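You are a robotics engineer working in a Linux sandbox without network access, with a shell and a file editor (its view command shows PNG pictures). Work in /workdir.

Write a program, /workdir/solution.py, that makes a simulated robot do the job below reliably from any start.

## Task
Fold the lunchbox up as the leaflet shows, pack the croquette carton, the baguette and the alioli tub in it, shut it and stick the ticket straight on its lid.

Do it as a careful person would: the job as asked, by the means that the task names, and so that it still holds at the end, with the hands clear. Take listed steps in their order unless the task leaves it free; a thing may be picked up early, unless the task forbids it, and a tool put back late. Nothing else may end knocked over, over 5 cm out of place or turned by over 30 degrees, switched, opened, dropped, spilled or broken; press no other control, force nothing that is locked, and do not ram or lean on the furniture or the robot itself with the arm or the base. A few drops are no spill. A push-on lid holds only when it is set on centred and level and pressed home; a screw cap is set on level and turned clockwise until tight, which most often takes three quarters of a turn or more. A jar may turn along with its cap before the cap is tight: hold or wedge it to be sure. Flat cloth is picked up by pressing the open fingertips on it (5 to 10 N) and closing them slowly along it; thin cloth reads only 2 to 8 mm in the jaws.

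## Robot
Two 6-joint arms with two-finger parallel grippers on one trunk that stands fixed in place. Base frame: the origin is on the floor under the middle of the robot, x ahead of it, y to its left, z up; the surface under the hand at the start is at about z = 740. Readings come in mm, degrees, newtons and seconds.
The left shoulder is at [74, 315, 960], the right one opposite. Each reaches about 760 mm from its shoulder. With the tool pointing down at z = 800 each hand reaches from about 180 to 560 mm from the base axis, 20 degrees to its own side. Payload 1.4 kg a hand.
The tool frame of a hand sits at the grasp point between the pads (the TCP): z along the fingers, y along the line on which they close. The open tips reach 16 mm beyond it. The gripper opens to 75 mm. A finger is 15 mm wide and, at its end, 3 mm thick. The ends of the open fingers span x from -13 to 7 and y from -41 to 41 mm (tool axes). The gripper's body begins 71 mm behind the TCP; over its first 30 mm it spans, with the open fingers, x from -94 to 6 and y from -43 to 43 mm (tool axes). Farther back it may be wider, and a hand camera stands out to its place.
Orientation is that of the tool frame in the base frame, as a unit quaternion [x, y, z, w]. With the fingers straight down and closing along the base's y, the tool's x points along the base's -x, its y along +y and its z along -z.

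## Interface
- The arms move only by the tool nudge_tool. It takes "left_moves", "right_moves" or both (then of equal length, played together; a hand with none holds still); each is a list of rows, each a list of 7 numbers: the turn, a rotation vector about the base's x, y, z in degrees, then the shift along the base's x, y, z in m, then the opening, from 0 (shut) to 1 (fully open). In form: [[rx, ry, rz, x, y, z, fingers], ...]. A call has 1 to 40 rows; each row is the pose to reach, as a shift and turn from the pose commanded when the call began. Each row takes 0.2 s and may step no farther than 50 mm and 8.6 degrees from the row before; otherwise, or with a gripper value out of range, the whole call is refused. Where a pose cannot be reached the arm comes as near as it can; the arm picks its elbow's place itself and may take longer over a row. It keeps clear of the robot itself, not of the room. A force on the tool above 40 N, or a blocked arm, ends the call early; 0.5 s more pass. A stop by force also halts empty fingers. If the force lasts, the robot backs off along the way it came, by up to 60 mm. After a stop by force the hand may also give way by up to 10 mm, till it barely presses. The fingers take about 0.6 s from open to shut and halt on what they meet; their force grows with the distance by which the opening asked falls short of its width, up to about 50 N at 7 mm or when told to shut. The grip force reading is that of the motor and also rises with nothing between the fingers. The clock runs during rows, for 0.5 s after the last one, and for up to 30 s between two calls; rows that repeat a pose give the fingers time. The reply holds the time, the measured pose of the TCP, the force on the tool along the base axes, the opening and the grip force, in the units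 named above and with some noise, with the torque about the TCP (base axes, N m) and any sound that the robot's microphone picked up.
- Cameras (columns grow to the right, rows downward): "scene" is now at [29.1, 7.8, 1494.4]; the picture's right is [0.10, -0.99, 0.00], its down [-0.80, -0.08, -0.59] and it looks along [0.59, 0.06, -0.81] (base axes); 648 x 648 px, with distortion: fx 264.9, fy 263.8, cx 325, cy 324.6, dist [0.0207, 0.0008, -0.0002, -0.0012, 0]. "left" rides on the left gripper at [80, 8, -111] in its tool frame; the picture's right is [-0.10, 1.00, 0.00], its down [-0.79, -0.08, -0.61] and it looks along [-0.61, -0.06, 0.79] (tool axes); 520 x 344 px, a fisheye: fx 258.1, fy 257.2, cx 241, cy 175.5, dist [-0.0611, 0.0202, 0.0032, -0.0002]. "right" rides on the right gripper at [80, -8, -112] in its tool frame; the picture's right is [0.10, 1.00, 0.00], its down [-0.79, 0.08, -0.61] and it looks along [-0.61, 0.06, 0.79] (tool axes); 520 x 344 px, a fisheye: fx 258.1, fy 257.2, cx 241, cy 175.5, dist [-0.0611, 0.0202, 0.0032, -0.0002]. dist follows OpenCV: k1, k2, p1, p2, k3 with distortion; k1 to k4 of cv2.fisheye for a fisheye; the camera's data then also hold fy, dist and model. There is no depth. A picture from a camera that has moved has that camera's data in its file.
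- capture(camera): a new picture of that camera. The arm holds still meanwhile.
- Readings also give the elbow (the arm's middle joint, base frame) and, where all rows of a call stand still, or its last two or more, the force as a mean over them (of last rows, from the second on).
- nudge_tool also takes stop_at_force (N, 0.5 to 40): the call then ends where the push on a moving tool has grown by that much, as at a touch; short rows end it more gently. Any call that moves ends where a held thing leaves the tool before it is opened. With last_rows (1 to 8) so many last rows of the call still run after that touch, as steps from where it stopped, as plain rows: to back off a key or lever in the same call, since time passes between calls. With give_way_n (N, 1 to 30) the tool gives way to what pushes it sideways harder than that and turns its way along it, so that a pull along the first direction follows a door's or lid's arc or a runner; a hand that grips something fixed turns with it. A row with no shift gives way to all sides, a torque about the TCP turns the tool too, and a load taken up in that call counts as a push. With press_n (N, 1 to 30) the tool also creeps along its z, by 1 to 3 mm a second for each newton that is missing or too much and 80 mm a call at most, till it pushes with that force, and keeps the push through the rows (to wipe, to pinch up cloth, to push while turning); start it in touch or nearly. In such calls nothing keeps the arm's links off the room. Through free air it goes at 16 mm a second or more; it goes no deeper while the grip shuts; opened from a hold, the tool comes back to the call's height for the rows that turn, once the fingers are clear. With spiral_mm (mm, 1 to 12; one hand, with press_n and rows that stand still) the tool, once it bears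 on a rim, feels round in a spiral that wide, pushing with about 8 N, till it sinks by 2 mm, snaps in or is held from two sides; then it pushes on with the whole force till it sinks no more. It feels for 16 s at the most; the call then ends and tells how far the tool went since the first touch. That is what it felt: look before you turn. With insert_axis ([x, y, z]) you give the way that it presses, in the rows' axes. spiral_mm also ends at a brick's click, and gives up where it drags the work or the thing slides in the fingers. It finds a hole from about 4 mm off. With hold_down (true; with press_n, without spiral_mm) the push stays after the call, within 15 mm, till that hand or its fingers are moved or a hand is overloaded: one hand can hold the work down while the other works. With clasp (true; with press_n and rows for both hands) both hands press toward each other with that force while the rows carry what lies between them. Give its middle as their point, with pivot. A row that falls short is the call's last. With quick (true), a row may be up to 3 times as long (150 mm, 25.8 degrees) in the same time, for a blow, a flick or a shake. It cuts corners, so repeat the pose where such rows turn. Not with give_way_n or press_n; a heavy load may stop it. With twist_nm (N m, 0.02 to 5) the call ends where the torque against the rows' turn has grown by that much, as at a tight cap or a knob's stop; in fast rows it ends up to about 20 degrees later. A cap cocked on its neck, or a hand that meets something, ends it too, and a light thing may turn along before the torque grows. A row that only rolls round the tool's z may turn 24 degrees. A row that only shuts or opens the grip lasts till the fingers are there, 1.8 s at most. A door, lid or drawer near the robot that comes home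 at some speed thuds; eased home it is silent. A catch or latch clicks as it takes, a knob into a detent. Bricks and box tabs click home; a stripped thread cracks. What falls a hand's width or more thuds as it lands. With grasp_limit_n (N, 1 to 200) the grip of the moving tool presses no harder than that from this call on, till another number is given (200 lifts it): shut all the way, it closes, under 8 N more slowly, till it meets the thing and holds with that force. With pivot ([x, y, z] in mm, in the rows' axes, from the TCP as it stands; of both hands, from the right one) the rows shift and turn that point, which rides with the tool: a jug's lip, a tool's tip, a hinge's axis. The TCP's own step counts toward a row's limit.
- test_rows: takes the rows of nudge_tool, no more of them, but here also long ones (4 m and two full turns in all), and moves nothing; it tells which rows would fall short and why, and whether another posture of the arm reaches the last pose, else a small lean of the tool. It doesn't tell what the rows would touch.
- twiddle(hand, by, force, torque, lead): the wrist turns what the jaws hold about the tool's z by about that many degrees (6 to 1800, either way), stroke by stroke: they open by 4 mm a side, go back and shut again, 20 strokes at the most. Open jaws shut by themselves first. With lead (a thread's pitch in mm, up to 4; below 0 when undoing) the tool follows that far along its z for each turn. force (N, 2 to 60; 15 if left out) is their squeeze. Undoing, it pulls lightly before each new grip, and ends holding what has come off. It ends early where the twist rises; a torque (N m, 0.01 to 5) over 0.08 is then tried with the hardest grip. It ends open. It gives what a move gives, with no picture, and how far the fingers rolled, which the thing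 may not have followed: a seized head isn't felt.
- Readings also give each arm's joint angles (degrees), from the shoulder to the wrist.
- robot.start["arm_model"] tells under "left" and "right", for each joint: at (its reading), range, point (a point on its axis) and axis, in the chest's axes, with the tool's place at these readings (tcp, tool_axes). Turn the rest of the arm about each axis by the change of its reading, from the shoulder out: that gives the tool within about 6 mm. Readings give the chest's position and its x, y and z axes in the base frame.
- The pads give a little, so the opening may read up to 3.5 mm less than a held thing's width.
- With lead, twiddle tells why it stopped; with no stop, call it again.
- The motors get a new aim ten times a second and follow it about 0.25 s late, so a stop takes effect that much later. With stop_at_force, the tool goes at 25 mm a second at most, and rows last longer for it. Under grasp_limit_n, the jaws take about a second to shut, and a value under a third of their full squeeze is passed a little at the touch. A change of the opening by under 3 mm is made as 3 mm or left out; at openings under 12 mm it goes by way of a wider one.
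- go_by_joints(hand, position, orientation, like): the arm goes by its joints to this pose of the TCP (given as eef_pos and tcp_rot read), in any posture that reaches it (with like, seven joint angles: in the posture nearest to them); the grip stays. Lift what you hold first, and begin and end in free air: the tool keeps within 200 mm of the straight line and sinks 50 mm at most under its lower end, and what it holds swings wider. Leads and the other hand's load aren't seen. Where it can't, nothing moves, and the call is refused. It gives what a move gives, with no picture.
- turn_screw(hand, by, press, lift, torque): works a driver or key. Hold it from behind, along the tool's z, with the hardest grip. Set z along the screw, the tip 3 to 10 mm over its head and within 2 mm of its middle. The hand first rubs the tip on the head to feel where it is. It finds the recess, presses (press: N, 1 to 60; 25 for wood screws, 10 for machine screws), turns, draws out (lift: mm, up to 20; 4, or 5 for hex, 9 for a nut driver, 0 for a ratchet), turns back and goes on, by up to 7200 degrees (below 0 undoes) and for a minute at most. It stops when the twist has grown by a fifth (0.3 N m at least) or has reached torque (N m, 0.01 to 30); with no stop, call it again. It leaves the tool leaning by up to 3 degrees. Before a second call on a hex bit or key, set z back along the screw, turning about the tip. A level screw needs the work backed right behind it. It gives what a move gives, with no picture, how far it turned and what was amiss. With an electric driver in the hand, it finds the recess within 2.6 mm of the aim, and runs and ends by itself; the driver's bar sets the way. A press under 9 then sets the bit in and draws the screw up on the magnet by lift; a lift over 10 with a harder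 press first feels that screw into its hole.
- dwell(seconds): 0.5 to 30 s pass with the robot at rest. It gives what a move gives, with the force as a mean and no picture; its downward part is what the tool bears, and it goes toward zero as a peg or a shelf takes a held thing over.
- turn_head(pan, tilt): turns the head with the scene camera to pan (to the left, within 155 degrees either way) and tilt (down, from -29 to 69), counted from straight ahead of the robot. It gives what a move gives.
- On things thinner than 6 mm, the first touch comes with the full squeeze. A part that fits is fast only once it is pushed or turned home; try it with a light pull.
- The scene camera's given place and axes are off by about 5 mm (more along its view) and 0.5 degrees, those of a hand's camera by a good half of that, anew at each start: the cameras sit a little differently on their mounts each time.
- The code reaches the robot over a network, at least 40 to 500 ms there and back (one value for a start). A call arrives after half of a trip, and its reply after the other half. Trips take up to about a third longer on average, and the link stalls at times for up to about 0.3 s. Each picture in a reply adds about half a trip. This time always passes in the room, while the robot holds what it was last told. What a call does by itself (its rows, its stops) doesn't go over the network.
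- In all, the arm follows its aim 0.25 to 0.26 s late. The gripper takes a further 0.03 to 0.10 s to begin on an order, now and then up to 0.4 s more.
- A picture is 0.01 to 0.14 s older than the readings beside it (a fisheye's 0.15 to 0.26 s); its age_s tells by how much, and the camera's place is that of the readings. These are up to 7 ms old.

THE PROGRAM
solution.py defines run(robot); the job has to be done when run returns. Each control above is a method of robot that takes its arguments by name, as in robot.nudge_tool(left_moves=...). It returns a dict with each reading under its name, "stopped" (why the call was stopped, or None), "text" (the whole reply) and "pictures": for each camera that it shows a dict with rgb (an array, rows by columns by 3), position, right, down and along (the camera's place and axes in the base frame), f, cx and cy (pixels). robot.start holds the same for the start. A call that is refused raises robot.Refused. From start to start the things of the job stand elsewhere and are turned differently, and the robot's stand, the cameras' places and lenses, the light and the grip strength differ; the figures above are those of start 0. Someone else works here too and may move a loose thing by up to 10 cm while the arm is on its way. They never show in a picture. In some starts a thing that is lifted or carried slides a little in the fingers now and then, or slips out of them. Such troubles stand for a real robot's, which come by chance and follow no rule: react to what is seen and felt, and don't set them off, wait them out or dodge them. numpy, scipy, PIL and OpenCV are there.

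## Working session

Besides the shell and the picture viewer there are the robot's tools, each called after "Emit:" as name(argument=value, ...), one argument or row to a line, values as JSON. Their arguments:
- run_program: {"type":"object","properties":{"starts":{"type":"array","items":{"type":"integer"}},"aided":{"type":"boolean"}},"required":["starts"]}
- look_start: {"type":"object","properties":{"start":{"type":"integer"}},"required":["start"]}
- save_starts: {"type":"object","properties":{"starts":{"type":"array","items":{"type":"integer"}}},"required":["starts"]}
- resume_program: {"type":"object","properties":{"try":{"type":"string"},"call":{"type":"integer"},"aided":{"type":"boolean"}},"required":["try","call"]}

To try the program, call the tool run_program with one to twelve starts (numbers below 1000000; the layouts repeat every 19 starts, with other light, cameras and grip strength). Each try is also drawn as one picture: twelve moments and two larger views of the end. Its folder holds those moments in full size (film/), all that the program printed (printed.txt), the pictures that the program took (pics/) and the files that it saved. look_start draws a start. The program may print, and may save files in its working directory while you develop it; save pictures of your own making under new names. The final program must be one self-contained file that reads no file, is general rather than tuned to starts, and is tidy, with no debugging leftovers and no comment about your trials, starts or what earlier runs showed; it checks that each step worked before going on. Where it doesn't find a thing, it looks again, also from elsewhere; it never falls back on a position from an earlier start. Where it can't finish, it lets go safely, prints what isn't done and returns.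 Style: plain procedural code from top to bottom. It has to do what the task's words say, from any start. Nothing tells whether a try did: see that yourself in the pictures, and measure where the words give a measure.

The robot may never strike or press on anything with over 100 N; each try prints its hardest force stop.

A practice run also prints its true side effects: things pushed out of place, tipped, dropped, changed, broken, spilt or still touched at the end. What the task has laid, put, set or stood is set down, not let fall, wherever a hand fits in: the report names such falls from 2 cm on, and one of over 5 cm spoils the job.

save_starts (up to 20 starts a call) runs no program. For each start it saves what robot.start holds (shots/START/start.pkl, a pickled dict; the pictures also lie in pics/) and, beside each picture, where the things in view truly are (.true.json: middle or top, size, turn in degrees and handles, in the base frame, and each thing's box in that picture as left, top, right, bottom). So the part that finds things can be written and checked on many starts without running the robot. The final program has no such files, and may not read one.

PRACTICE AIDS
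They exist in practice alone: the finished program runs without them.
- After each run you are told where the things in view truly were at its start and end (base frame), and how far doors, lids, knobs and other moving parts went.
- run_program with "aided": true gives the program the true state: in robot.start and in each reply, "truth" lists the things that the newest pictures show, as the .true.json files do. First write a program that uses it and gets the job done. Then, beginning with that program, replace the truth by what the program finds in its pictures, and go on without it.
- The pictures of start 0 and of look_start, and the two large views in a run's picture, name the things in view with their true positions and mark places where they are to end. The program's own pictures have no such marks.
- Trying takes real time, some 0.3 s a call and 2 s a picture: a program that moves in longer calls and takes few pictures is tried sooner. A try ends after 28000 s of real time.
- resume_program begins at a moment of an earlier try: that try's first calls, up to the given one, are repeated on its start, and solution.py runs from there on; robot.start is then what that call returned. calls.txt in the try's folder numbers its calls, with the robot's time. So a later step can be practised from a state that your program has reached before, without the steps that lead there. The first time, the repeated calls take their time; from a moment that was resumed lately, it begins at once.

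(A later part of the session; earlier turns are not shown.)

Emit:
run_program(
  starts=[0,1,5,6],
  aided=true,
)

```text
start 0: the program ran to its end; ended at 284 s after 157 calls; force stops 0; side effects: none; picture: runs/069_start0/film.png
truly, at the start (base frame, mm): lunchbox middle [313.0, 19.0, 741.0], turned -72.0 degrees; croquette carton middle [469.0, 294.0, 756.0], turned 56.0 degrees; lunchbox inside top [317.0, 20.0, 743.0], turned -72.0 degrees; baguette middle [677.0, 387.0, 755.0], turned -51.0 degrees; alioli tub middle [497.0, 415.0, 762.0], turned 90.0 degrees; ticket middle [498.0, -266.0, 815.0], turned -70.0 degrees; lunchbox right front ear middle [266.0, -131.0, 741.0], turned to -0.0 degrees (shut 90.0, open 0.0); lunchbox front wall middle [225.0, -10.0, 741.0], turned to 0.0 degrees (shut 90.0, open 0.0); lunchbox right outer wall middle [356.0, -109.0, 741.0], turned to 0.0 degrees (shut 90.0, open 0.0); lunchbox right wall top middle [367.0, -142.0, 741.0], turned to 0.0 degrees (shut 90.0, open 0.0); lunchbox right inner wall middle [378.0, -175.0, 741.0], turned to 0.0 degrees (shut 90.0, open 0.0); lunchbox right back ear middle [440.0, -73.0, 741.0], turned to 0.0 degrees (shut 90.0, open 0.0); lunchbox back wall middle [401.0, 48.0, 741.0], turned to -0.0 degrees (shut 90.0, open 0.0); lunchbox left front ear middle [186.0, 111.0, 741.0], turned to -0.0 degrees (shut 90.0, open 0.0); lunchbox left outer wall middle [270.0, 147.0, 741.0], turned to 0.0 degrees (shut 90.0, open 0.0); lunchbox left wall top middle [259.0, 180.0, 741.0], turned to 0.0 degrees (shut 90.0, open 0.0)
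truly, at the end (base frame, mm): lunchbox middle [313.0, 19.0, 742.0], turned -72.0 degrees; croquette carton middle [469.0, 294.0, 756.0], turned 56.0 degrees; lunchbox inside top [317.0, 20.0, 743.0], turned -72.0 degrees; baguette middle [677.0, 387.0, 755.0], turned -51.0 degrees; alioli tub middle [497.0, 415.0, 762.0], turned 90.0 degrees; lunchbox right front ear middle [266.0, -131.0, 742.0], turned to 0.0 degrees (shut 90.0, open 0.0); lunchbox right outer wall middle [356.0, -109.0, 742.0], turned to 0.0 degrees (shut 90.0, open 0.0); lunchbox right wall top middle [367.0, -142.0, 742.0], turned to -0.0 degrees (shut 90.0, open 0.0); lunchbox right inner wall middle [378.0, -175.0, 742.0], turned to -0.0 degrees (shut 90.0, open 0.0); lunchbox front wall middle [225.0, -10.0, 742.0], turned to -0.0 degrees (shut 90.0, open 0.0); lunchbox right back ear middle [440.0, -73.0, 742.0], turned to 0.0 degrees (shut 90.0, open 0.0); lunchbox back wall middle [401.0, 48.0, 741.0], turned to -0.0 degrees (shut 90.0, open 0.0); lunchbox right lid wing middle [525.0, -32.0, 742.0], turned to 0.0 degrees (shut 90.0, open 0.0); lunchbox left front ear middle [186.0, 111.0, 742.0], turned to 0.0 degrees (shut 90.0, open 0.0); label feeder middle [539.0, -251.0, 777.0], turned -70.0 degrees; lunchbox lid middle [488.0, 77.0, 742.0], turned to 0.0 degrees (shut 90.0, open 0.0)
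truly, parts that move: lunchbox right front ear turns from 90 (shut) to 0 (open) degrees: -0 at the start, -0 to -0 on the way, 0 at the end; lunchbox front wall turns from 90 (shut) to 0 (open) degrees: 0 at the start, 0 to 0 on the way, -0 at the end; lunchbox right outer wall turns from 90 (shut) to 0 (open) degrees: 0 at the start, 0 to 0 on the way, 0 at the end; lunchbox right wall top turns from 90 (shut) to 0 (open) degrees: 0 at the start, 0 to 0 on the way, -0 at the end; lunchbox right inner wall turns from 90 (shut) to 0 (open) degrees: 0 at the start, 0 to 0 on the way, -0 at the end; lunchbox right back ear turns from 90 (shut) to 0 (open) degrees: 0 at the start, 0 to 0 on the way, 0 at the end; lunchbox back wall turns from 90 (shut) to 0 (open) degrees: -0 at the start, -0 to -0 on the way, -0 at the end; lunchbox left front ear turns from 90 (shut) to 0 (open) degrees: -0 at the start, -0 to -0 on the way, 0 at the end
normal [-0.3 -1.5  2.2  0.4 -1.1 -1.3] 267.7
[306.2 -97.5 851.1]
through [ 0.2 -1.3  1.4 -2.3  1.   0.9] 271.1
short [-0.4  1.1 -0.8  1.6 -1.8 -1.1] 273.2
joints [ 0.9 -0.7  1.  -1.3  1.5  1.4] 274.0
after 1 [0.2 0.3 1.4 0.8 0.6 0.2] 275.8
after -1 [-0.9 -1.  -0.7 -0.6 -0.8 -1.1] 277.6
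joints [ 0.5 -1.6  1.4 -3.9  2.5  1.9] 278.7
after 1 [0.1 0.5 0.9 0.9 0.4 0.1] 280.6
after -1 [-0.6 -0.9 -0.5 -0.3 -0.5 -0.6] 282.4
   >> 283.5 stopped in row 2 (right hand): the force on the tool changed by as much as was asked; the commanded pose now lies on the row's line, as far along as the tool got
stop [0. 0. 0. 0. 0. 0.] 283.5

start 1: the program ran to its end; ended at 336 s after 157 calls; force stops 0; side effects: none; picture: runs/069_start1/film.png
truly, at the start (base frame, mm): lunchbox middle [303.0, 20.0, 741.0], turned -99.0 degrees; croquette carton middle [639.0, 238.0, 756.0], turned -94.0 degrees; lunchbox inside top [307.0, 20.0, 743.0], turned -99.0 degrees; baguette middle [487.0, 228.0, 755.0], turned -50.0 degrees; alioli tub middle [265.0, 286.0, 762.0], turned 88.0 degrees; ticket middle [371.0, -409.0, 815.0], turned -100.0 degrees; lunchbox right outer wall middle [282.0, -113.0, 741.0], turned to 0.0 degrees (shut 90.0, open 0.0); lunchbox right front ear middle [193.0, -91.0, 741.0], turned to -0.0 degrees (shut 90.0, open 0.0); lunchbox left outer wall middle [323.0, 154.0, 741.0], turned to 0.0 degrees (shut 90.0, open 0.0); lunchbox left wall top middle [329.0, 188.0, 741.0], turned to 0.0 degrees (shut 90.0, open 0.0); lunchbox front wall middle [211.0, 35.0, 741.0], turned to 0.0 degrees (shut 90.0, open 0.0); lunchbox right wall top middle [277.0, -147.0, 741.0], turned to 0.0 degrees (shut 90.0, open 0.0); lunchbox left front ear middle [232.0, 160.0, 741.0], turned to -0.0 degrees (shut 90.0, open 0.0); lunchbox left inner wall middle [334.0, 222.0, 741.0], turned to 0.0 degrees (shut 90.0, open 0.0); lunchbox right back ear middle [374.0, -119.0, 741.0], turned to 0.0 degrees (shut 90.0, open 0.0); lunchbox right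 inner wall middle [272.0, -181.0, 741.0], turned to 0.0 degrees (shut 90.0, open 0.0)
truly, at the end (base frame, mm): lunchbox middle [303.0, 20.0, 741.0], turned -99.0 degrees; croquette carton middle [639.0, 238.0, 756.0], turned -94.0 degrees; lunchbox inside top [307.0, 20.0, 743.0], turned -99.0 degrees; baguette middle [487.0, 228.0, 755.0], turned -50.0 degrees; alioli tub middle [265.0, 286.0, 762.0], turned 88.0 degrees; ticket middle [371.0, -409.0, 815.0], turned -100.0 degrees; lunchbox right outer wall middle [282.0, -113.0, 742.0], turned to 0.0 degrees (shut 90.0, open 0.0); lunchbox right wall top middle [277.0, -147.0, 742.0], turned to -0.0 degrees (shut 90.0, open 0.0); lunchbox right back ear middle [374.0, -119.0, 742.0], turned to 0.0 degrees (shut 90.0, open 0.0); lunchbox right inner wall middle [272.0, -181.0, 742.0], turned to -0.0 degrees (shut 90.0, open 0.0); lunchbox right front ear middle [193.0, -91.0, 742.0], turned to 0.0 degrees (shut 90.0, open 0.0); lunchbox back wall middle [395.0, 6.0, 741.0], turned to -0.0 degrees (shut 90.0, open 0.0); lunchbox front wall middle [211.0, 35.0, 742.0], turned to 0.0 degrees (shut 90.0, open 0.0); lunchbox right lid wing middle [468.0, -122.0, 742.0], turned to 0.0 degrees (shut 90.0, open 0.0); lunchbox lid middle [485.0, -8.0, 742.0], turned to 0.0 degrees (shut 90.0, open 0.0); lunchbox left outer wall middle [323.0, 154.0, 742.0], turned to 0.0 degrees (shut 90.0, open 0.0)
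truly, parts that move: lunchbox right outer wall turns from 90 (shut) to 0 (open) degrees: 0 at the start, 0 to 0 on the way, 0 at the end; lunchbox right front ear turns from 90 (shut) to 0 (open) degrees: -0 at the start, -0 to -0 on the way, 0 at the end; lunchbox left outer wall turns from 90 (shut) to 0 (open) degrees: 0 at the start, 0 to 0 on the way, 0 at the end; lunchbox left wall top turns from 90 (shut) to 0 (open) degrees: 0 at the start, 0 to 0 on the way, -0 at the end; lunchbox front wall turns from 90 (shut) to 0 (open) degrees: 0 at the start, 0 to 0 on the way, 0 at the end; lunchbox right wall top turns from 90 (shut) to 0 (open) degrees: 0 at the start, 0 to 0 on the way, -0 at the end; lunchbox left front ear turns from 90 (shut) to 0 (open) degrees: -0 at the start, -0 to -0 on the way, 0 at the end; lunchbox left inner wall turns from 90 (shut) to 0 (open) degrees: 0 at the start, 0 to 0 on the way, -0 at the end
normal [-0.6 -1.4  1.5  0.8 -1.1 -2. ] 317.1
[305.  -98.1 850.4]
through [ 0.3 -1.   1.1 -1.8  1.1  1.2] 320.8
short [-0.7  1.1 -1.2  1.5 -1.9 -1.8] 323.1
joints [ 0.2 -1.1  1.2 -1.1  1.1  1.1] 324.3
after 1 [0.3 0.6 0.9 1.1 0.7 0.8] 326.4
after -1 [-0.4 -1.  -0.5 -0.7 -0.7 -0.7] 328.5
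joints [ 0.1 -1.3  1.1 -3.2  2.4  2.3] 329.8
after 1 [0.2 1.1 1.1 0.4 0.5 0.5] 331.9
after -1 [-0.3 -0.9 -0.2 -0.8 -0.6 -0.6] 334.0
   >> 335.5 stopped in row 2 (right hand): the force on the tool changed by as much as was asked; the commanded pose now lies on the row's line, as far along as the tool got
stop [0. 0. 0. 0. 0. 0.] 335.5

start 5: the program ran to its end; ended at 269 s after 152 calls; force stops 0; side effects: none; picture: runs/069_start5/film.png
truly, at the start (base frame, mm): lunchbox middle [352.0, 15.0, 741.0], turned -94.0 degrees; croquette carton middle [649.0, 225.0, 756.0], turned -86.0 degrees; lunchbox inside top [356.0, 14.0, 743.0], turned -94.0 degrees; baguette middle [661.0, 354.0, 755.0], turned 151.0 degrees; alioli tub middle [465.0, 390.0, 762.0], turned 42.0 degrees; ticket middle [598.0, -298.0, 815.0], turned -98.0 degrees; lunchbox left inner wall middle [365.0, 218.0, 741.0], turned to 0.0 degrees (shut 90.0, open 0.0); lunchbox right front ear middle [252.0, -107.0, 741.0], turned to -0.0 degrees (shut 90.0, open 0.0); lunchbox left wall top middle [363.0, 184.0, 741.0], turned to 0.0 degrees (shut 90.0, open 0.0); lunchbox left outer wall middle [361.0, 149.0, 741.0], turned to 0.0 degrees (shut 90.0, open 0.0); lunchbox front wall middle [260.0, 21.0, 741.0], turned to 0.0 degrees (shut 90.0, open 0.0); lunchbox right outer wall middle [343.0, -120.0, 741.0], turned to 0.0 degrees (shut 90.0, open 0.0); lunchbox right wall top middle [341.0, -155.0, 741.0], turned to 0.0 degrees (shut 90.0, open 0.0); lunchbox left back ear middle [452.0, 136.0, 741.0], turned to 0.0 degrees (shut 90.0, open 0.0); lunchbox left front ear middle [269.0, 148.0, 741.0], turned to -0.0 degrees (shut 90.0, open 0.0); lunchbox right inner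 wall middle [339.0, -189.0, 741.0], turned to 0.0 degrees (shut 90.0, open 0.0)
truly, at the end (base frame, mm): lunchbox middle [352.0, 15.0, 742.0], turned -94.0 degrees; croquette carton middle [649.0, 225.0, 756.0], turned -86.0 degrees; lunchbox inside top [356.0, 14.0, 743.0], turned -94.0 degrees; baguette middle [661.0, 354.0, 755.0], turned 151.0 degrees; alioli tub middle [465.0, 390.0, 762.0], turned 42.0 degrees; ticket middle [598.0, -298.0, 815.0], turned -98.0 degrees; lunchbox right outer wall middle [343.0, -120.0, 742.0], turned to 0.0 degrees (shut 90.0, open 0.0); lunchbox right front ear middle [252.0, -107.0, 742.0], turned to 0.0 degrees (shut 90.0, open 0.0); lunchbox right wall top middle [341.0, -155.0, 742.0], turned to -0.0 degrees (shut 90.0, open 0.0); lunchbox right inner wall middle [339.0, -189.0, 742.0], turned to -0.0 degrees (shut 90.0, open 0.0); lunchbox right back ear middle [435.0, -118.0, 742.0], turned to 0.0 degrees (shut 90.0, open 0.0); lunchbox front wall middle [260.0, 21.0, 742.0], turned to -0.0 degrees (shut 90.0, open 0.0); lunchbox back wall middle [445.0, 9.0, 741.0], turned to -0.0 degrees (shut 90.0, open 0.0); lunchbox right lid wing middle [530.0, -112.0, 742.0], turned to 0.0 degrees (shut 90.0, open 0.0); lunchbox lid middle [536.0, 3.0, 742.0], turned to 0.0 degrees (shut 90.0, open 0.0); lunchbox left front ear middle [269.0, 148.0, 742.0], turned to -0.0 degrees (shut 90.0, open 0.0)
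truly, parts that move: lunchbox left inner wall turns from 90 (shut) to 0 (open) degrees: 0 at the start, 0 to 0 on the way, -0 at the end; lunchbox right front ear turns from 90 (shut) to 0 (open) degrees: -0 at the start, -0 to -0 on the way, 0 at the end; lunchbox left wall top turns from 90 (shut) to 0 (open) degrees: 0 at the start, 0 to 0 on the way, -0 at the end; lunchbox left outer wall turns from 90 (shut) to 0 (open) degrees: 0 at the start, 0 to 0 on the way, 0 at the end; lunchbox front wall turns from 90 (shut) to 0 (open) degrees: 0 at the start, 0 to 0 on the way, -0 at the end; lunchbox right outer wall turns from 90 (shut) to 0 (open) degrees: 0 at the start, 0 to 0 on the way, 0 at the end; lunchbox right wall top turns from 90 (shut) to 0 (open) degrees: 0 at the start, 0 to 0 on the way, -0 at the end; lunchbox left back ear turns from 90 (shut) to 0 (open) degrees: 0 at the start, 0 to 0 on the way, 0 at the end
normal [-0.7 -0.4  0.2  1.  -1.3 -1.5] 253.2
[305.4 -97.8 850.3]
through [ 0.4 -1.1  1.2 -2.   1.2  1. ] 256.6
short [-0.5  1.3 -0.8  1.2 -1.8 -1.6] 258.6
joints [ 0.3 -1.1  1.5 -1.5  1.1  1.1] 259.5
after 1 [0.4 0.6 0.9 1.  0.6 0.7] 261.2
after -1 [-0.5 -0.9 -0.7 -0.6 -0.8 -0.5] 263.1
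joints [ 0.3 -1.2  1.  -3.4  2.6  2.1] 264.1
after 1 [0.3 0.5 1.2 0.2 0.6 0.3] 265.9
after -1 [-0.6 -0.8 -0.3 -0.9 -0.8 -0.9] 267.6
stop [-0.5 -1.2 -0.2 -1.  -0.8 -0.7] 268.7

start 6: the program ran to its end; ended at 265 s after 147 calls; force stops 0; side effects: none; picture: runs/069_start6/film.png
truly, at the start (base frame, mm): lunchbox middle [313.0, -139.0, 741.0], turned -78.0 degrees; croquette carton middle [693.0, 183.0, 756.0], turned -104.0 degrees; lunchbox inside top [317.0, -138.0, 743.0], turned -78.0 degrees; baguette middle [461.0, 197.0, 755.0], turned -85.0 degrees; alioli tub middle [425.0, 331.0, 762.0], turned 35.0 degrees; ticket middle [395.0, -450.0, 815.0], turned -113.0 degrees; lunchbox front wall middle [222.0, -158.0, 741.0], turned to 0.0 degrees (shut 90.0, open 0.0); lunchbox back wall middle [404.0, -120.0, 741.0], turned to -0.0 degrees (shut 90.0, open 0.0); lunchbox left outer wall middle [286.0, -7.0, 741.0], turned to 0.0 degrees (shut 90.0, open 0.0); lunchbox right outer wall middle [341.0, -271.0, 741.0], turned to 0.0 degrees (shut 90.0, open 0.0); lunchbox left front ear middle [198.0, -33.0, 741.0], turned to -0.0 degrees (shut 90.0, open 0.0); lunchbox left back ear middle [377.0, 4.0, 741.0], turned to 0.0 degrees (shut 90.0, open 0.0); lunchbox left wall top middle [279.0, 27.0, 741.0], turned to 0.0 degrees (shut 90.0, open 0.0); lunchbox right front ear middle [249.0, -282.0, 741.0], turned to -0.0 degrees (shut 90.0, open 0.0); lunchbox right back ear middle [429.0, -245.0, 741.0], turned to 0.0 degrees (shut 90.0, open 0.0); lunchbox right wall top middle [348.0, -305.0, 741.0], turned to 0.0 degrees (shut 90.0, open 0.0)
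truly, at the end (base frame, mm): lunchbox middle [313.0, -139.0, 741.0], turned -78.0 degrees; croquette carton middle [693.0, 183.0, 756.0], turned -104.0 degrees; lunchbox inside top [317.0, -138.0, 743.0], turned -78.0 degrees; baguette middle [461.0, 197.0, 755.0], turned -85.0 degrees; alioli tub middle [425.0, 331.0, 762.0], turned 35.0 degrees; ticket middle [395.0, -450.0, 815.0], turned -113.0 degrees; lunchbox front wall middle [222.0, -158.0, 742.0], turned to 0.0 degrees (shut 90.0, open 0.0); lunchbox left outer wall middle [286.0, -7.0, 742.0], turned to 0.0 degrees (shut 90.0, open 0.0); lunchbox back wall middle [405.0, -120.0, 741.0], turned to -0.0 degrees (shut 90.0, open 0.0); lunchbox left front ear middle [198.0, -33.0, 742.0], turned to 0.0 degrees (shut 90.0, open 0.0); lunchbox left back ear middle [377.0, 4.0, 742.0], turned to 0.0 degrees (shut 90.0, open 0.0); lunchbox left wall top middle [279.0, 27.0, 742.0], turned to -0.0 degrees (shut 90.0, open 0.0); lunchbox left inner wall middle [272.0, 61.0, 742.0], turned to -0.0 degrees (shut 90.0, open 0.0); lunchbox right outer wall middle [341.0, -271.0, 742.0], turned to 0.0 degrees (shut 90.0, open 0.0); lunchbox right front ear middle [249.0, -283.0, 742.0], turned to 0.0 degrees (shut 90.0, open 0.0); lunchbox right back ear middle [429.0, -245.0, 742.0], turned to 0.0 degrees (shut 90.0, open 0.0)
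truly, parts that move: lunchbox front wall turns from 90 (shut) to 0 (open) degrees: 0 at the start, 0 to 0 on the way, 0 at the end; lunchbox back wall turns from 90 (shut) to 0 (open) degrees: -0 at the start, -0 to -0 on the way, -0 at the end; lunchbox left outer wall turns from 90 (shut) to 0 (open) degrees: 0 at the start, 0 to 0 on the way, 0 at the end; lunchbox right outer wall turns from 90 (shut) to 0 (open) degrees: 0 at the start, 0 to 0 on the way, 0 at the end; lunchbox left front ear turns from 90 (shut) to 0 (open) degrees: -0 at the start, -0 to -0 on the way, 0 at the end; lunchbox left back ear turns from 90 (shut) to 0 (open) degrees: 0 at the start, 0 to 0 on the way, 0 at the end; lunchbox left wall top turns from 90 (shut) to 0 (open) degrees: 0 at the start, 0 to 0 on the way, -0 at the end; lunchbox right front ear turns from 90 (shut) to 0 (open) degrees: -0 at the start, -0 to -0 on the way, 0 at the end
normal [ 0.1 -1.1  1.3  0.9 -1.1 -1.3] 248.4
[305.5 -99.3 850.1]
through [ 0.2 -1.2  1.4 -2.1  1.2  0.9] 251.9
short [-0.6  0.8 -0.7  1.2 -2.  -1.8] 253.9
joints [ 0.5 -0.8  1.3 -1.3  1.3  0.9] 254.8
after 1 [0.4 0.7 1.  1.  0.6 0.8] 256.6
after -1 [-0.5 -1.2 -0.3 -0.8 -0.9 -0.8] 258.4
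joints [ 0.2 -1.3  1.2 -3.3  2.5  2.1] 259.5
after 1 [0.3 0.6 0.8 0.8 0.8 0.4] 261.3
after -1 [-0.2 -0.5 -1.1 -0.3 -0.6 -0.5] 263.1
   >> 264.5 stopped in row 2 (right hand): the force on the tool changed by as much as was asked; the commanded pose now lies on the row's line, as far along as the tool got
stop [0. 0. 0. 0. 0. 0.] 264.5
```

```bash
cd /workdir && mkdir -p data && for n in 0 1 5 6; do cp runs/069_start$n/tour.pkl data/tour$n.pkl; done; ls -la data
python3 - <<'E'
import pickle,cv2,numpy as np
D,arms,st=pickle.load(open('data/tour1.pkl','rb'))
print([(d['tag'],d['cam'][0]) for d in D][:45]); print({k:v for k,v in D[1]['pic'].items() if k!='rgb'}); print(D[1]['read'].keys())
ims=[cv2.resize(cv2.imdecode(d['pic']['rgb'],1)[::-1,::-1,::-1],None,fx=.7,fy=.7) for d in D if d['cam']=='right' and 'pic' in d][:25]
cv2.imwrite('tmp/a.png',np.vstack([np.hstack(ims[k:k+5]) for k in range(0,25,5)]))
E
```

```text
total 60860
drwxr-xr-x 2 agent agent     4096 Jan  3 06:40 .
drwxr-xr-x 8 agent agent     4096 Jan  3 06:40 ..
-rw-r--r-- 1 agent agent 15179911 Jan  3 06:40 tour0.pkl
-rw-r--r-- 1 agent agent 16356434 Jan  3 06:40 tour1.pkl
-rw-r--r-- 1 agent agent 15670977 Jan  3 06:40 tour5.pkl
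-rw-r--r-- 1 agent agent 15096742 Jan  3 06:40 tour6.pkl
[('first', 's'), ('tour', 'l'), ('tour', 'l'), ('tour', 'l'), ('tour', 'l'), ('tour', 'l'), ('tour', 'l'), ('tour', 'l'), ('tour', 'l'), ('tour', 'l'), ('tour', 'l'), ('tour', 'l'), ('tour', 'l'), ('tour', 'l'), ('tour', 'l'), ('tour', 'l'), ('tour', 'l'), ('tour', 'l'), ('tour', 'l'), ('tour', 'l'), ('tour', 'l'), ('touch', 'l'), ('touch', 'l'), ('pressed', 'l'), ('touch', 'l'), ('touch', 'l'), ('pressed', 'l'), ('touch', 'l'), ('touch', 'l'), ('pressed', 'l'), ('touch', 'l'), ('touch', 'l'), ('pressed', 'l'), ('touch', 'l'), ('touch', 'l'), ('pressed', 'l'), ('touch', 'l'), ('touch', 'l'), ('pressed', 'l'), ('tour', 'r'), ('tour', 'r'), ('tour', 'r'), ('tour', 'r'), ('tour', 'r'), ('tour', 'r')]
{'position': array([ 231.3,  150.5, 1050. ]), 'right': array([0.1093, 0.994 , 0.0019]), 'down': array([ 0.7319, -0.0818,  0.6765]), 'along': array([ 0.6725, -0.0726, -0.7364]), 'f': 258.1, 'cx': 241.0, 'cy': 175.5, 'fy': 257.2, 'dist': array([-0.0611,  0.0202,  0.0032, -0.0002]), 'model': 'fisheye', 'age_s': 0.215}
dict_keys(['stopped', 'taken', 'truth'])
```

View /workdir/tmp/a.png

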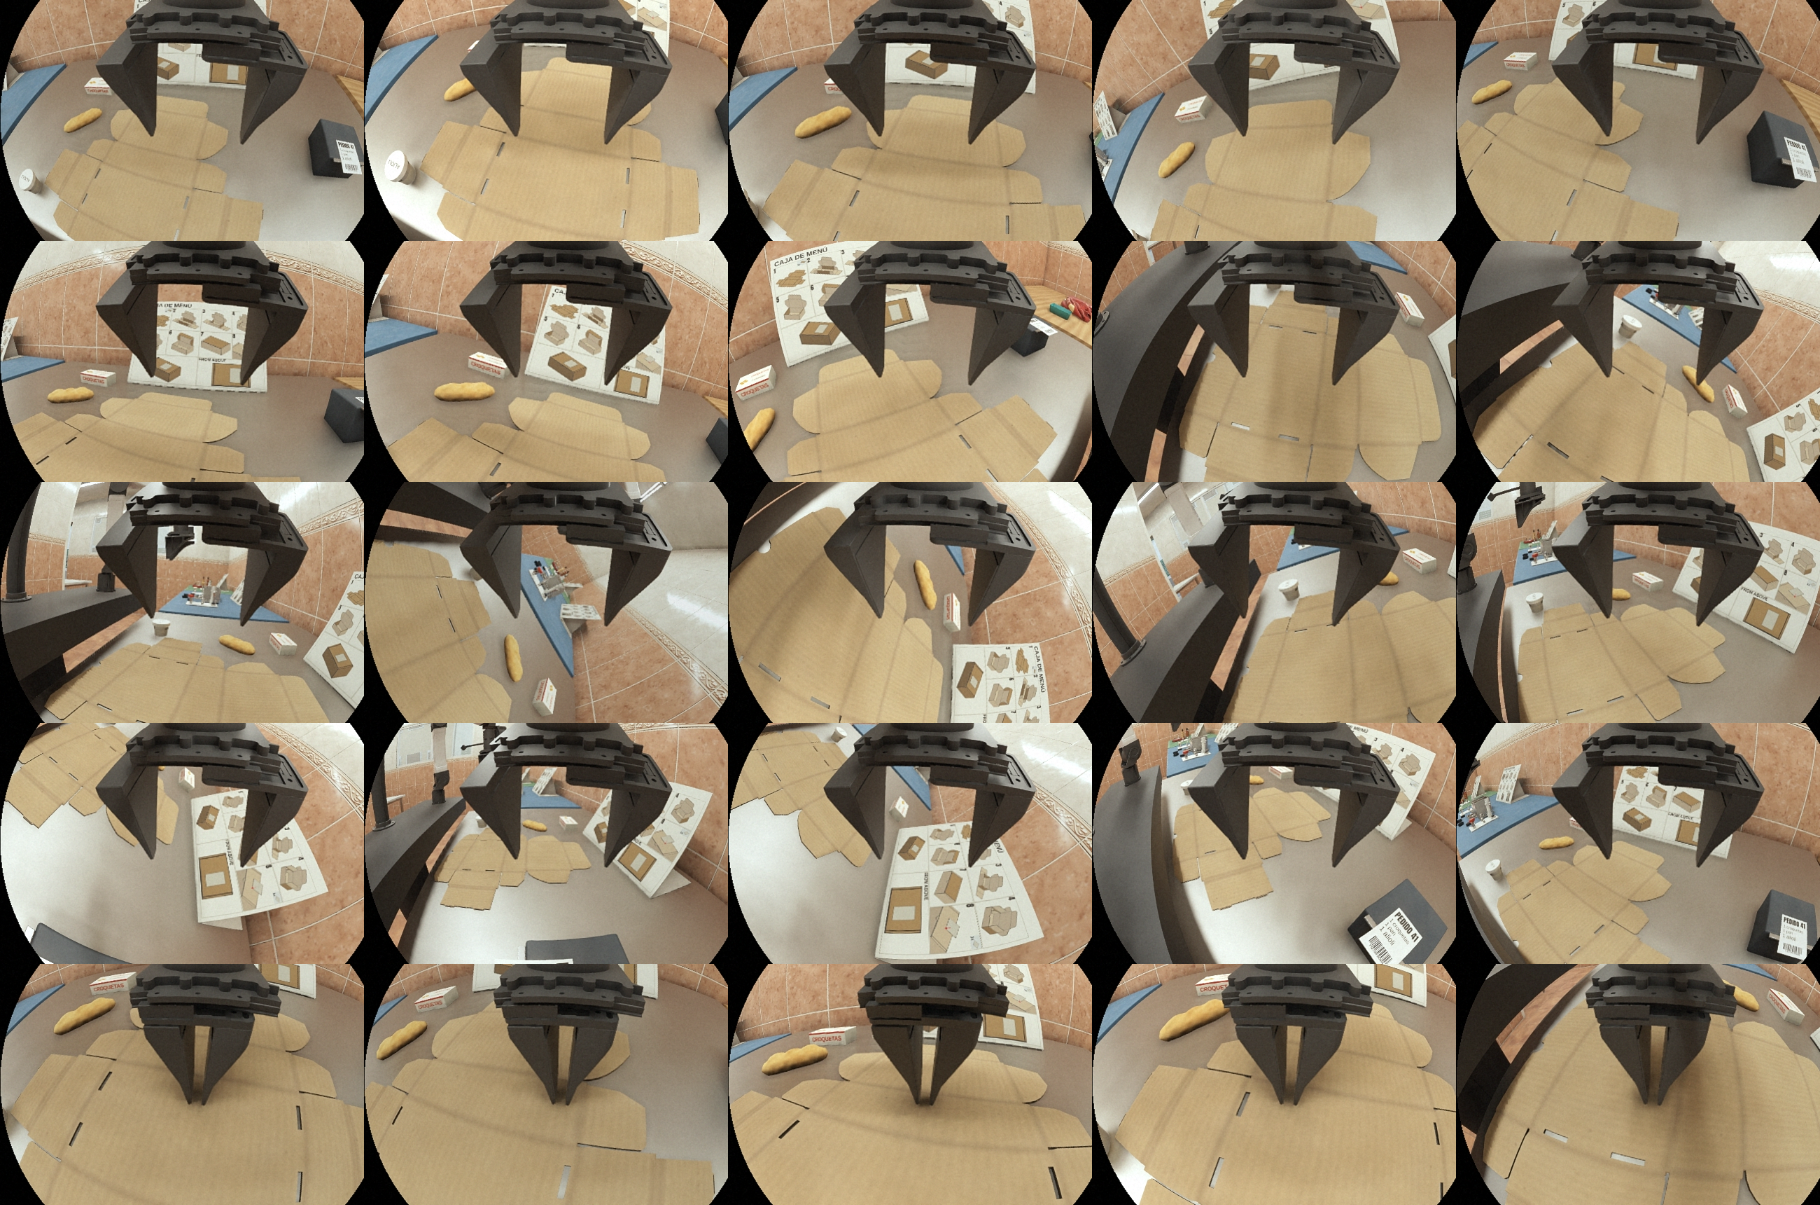

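```bash
cd /workdir && python3 - <<'E'
import pickle,cv2,numpy as np
rows=[]
for n,i in ((0,41),(1,59),(5,5),(6,2)):
    D,arms,st=pickle.load(open(f'data/tour{n}.pkl','rb'))
    d=[d for d in D[i-1:] if 'pic' in d][0]; im=cv2.imdecode(d['pic']['rgb'],1)[::-1,::-1]
    f=cv2.GaussianBlur(im.astype(np.float32),(0,0),0.7)+3
    a=np.log(f[...,1]/f[...,2]); b=np.log(f[...,0]/f[...,1])
    g=lambda x:cv2.applyColorMap(np.clip(x*255,0,255).astype(np.uint8),cv2.COLORMAP_TURBO)
    rows.append(np.hstack([im[...,::-1],g((a+.1)/.8),g((a-b+.2)/.6)]))
cv2.imwrite('tmp/a.png',np.vstack(rows))
E
```

```text
(no output)
```

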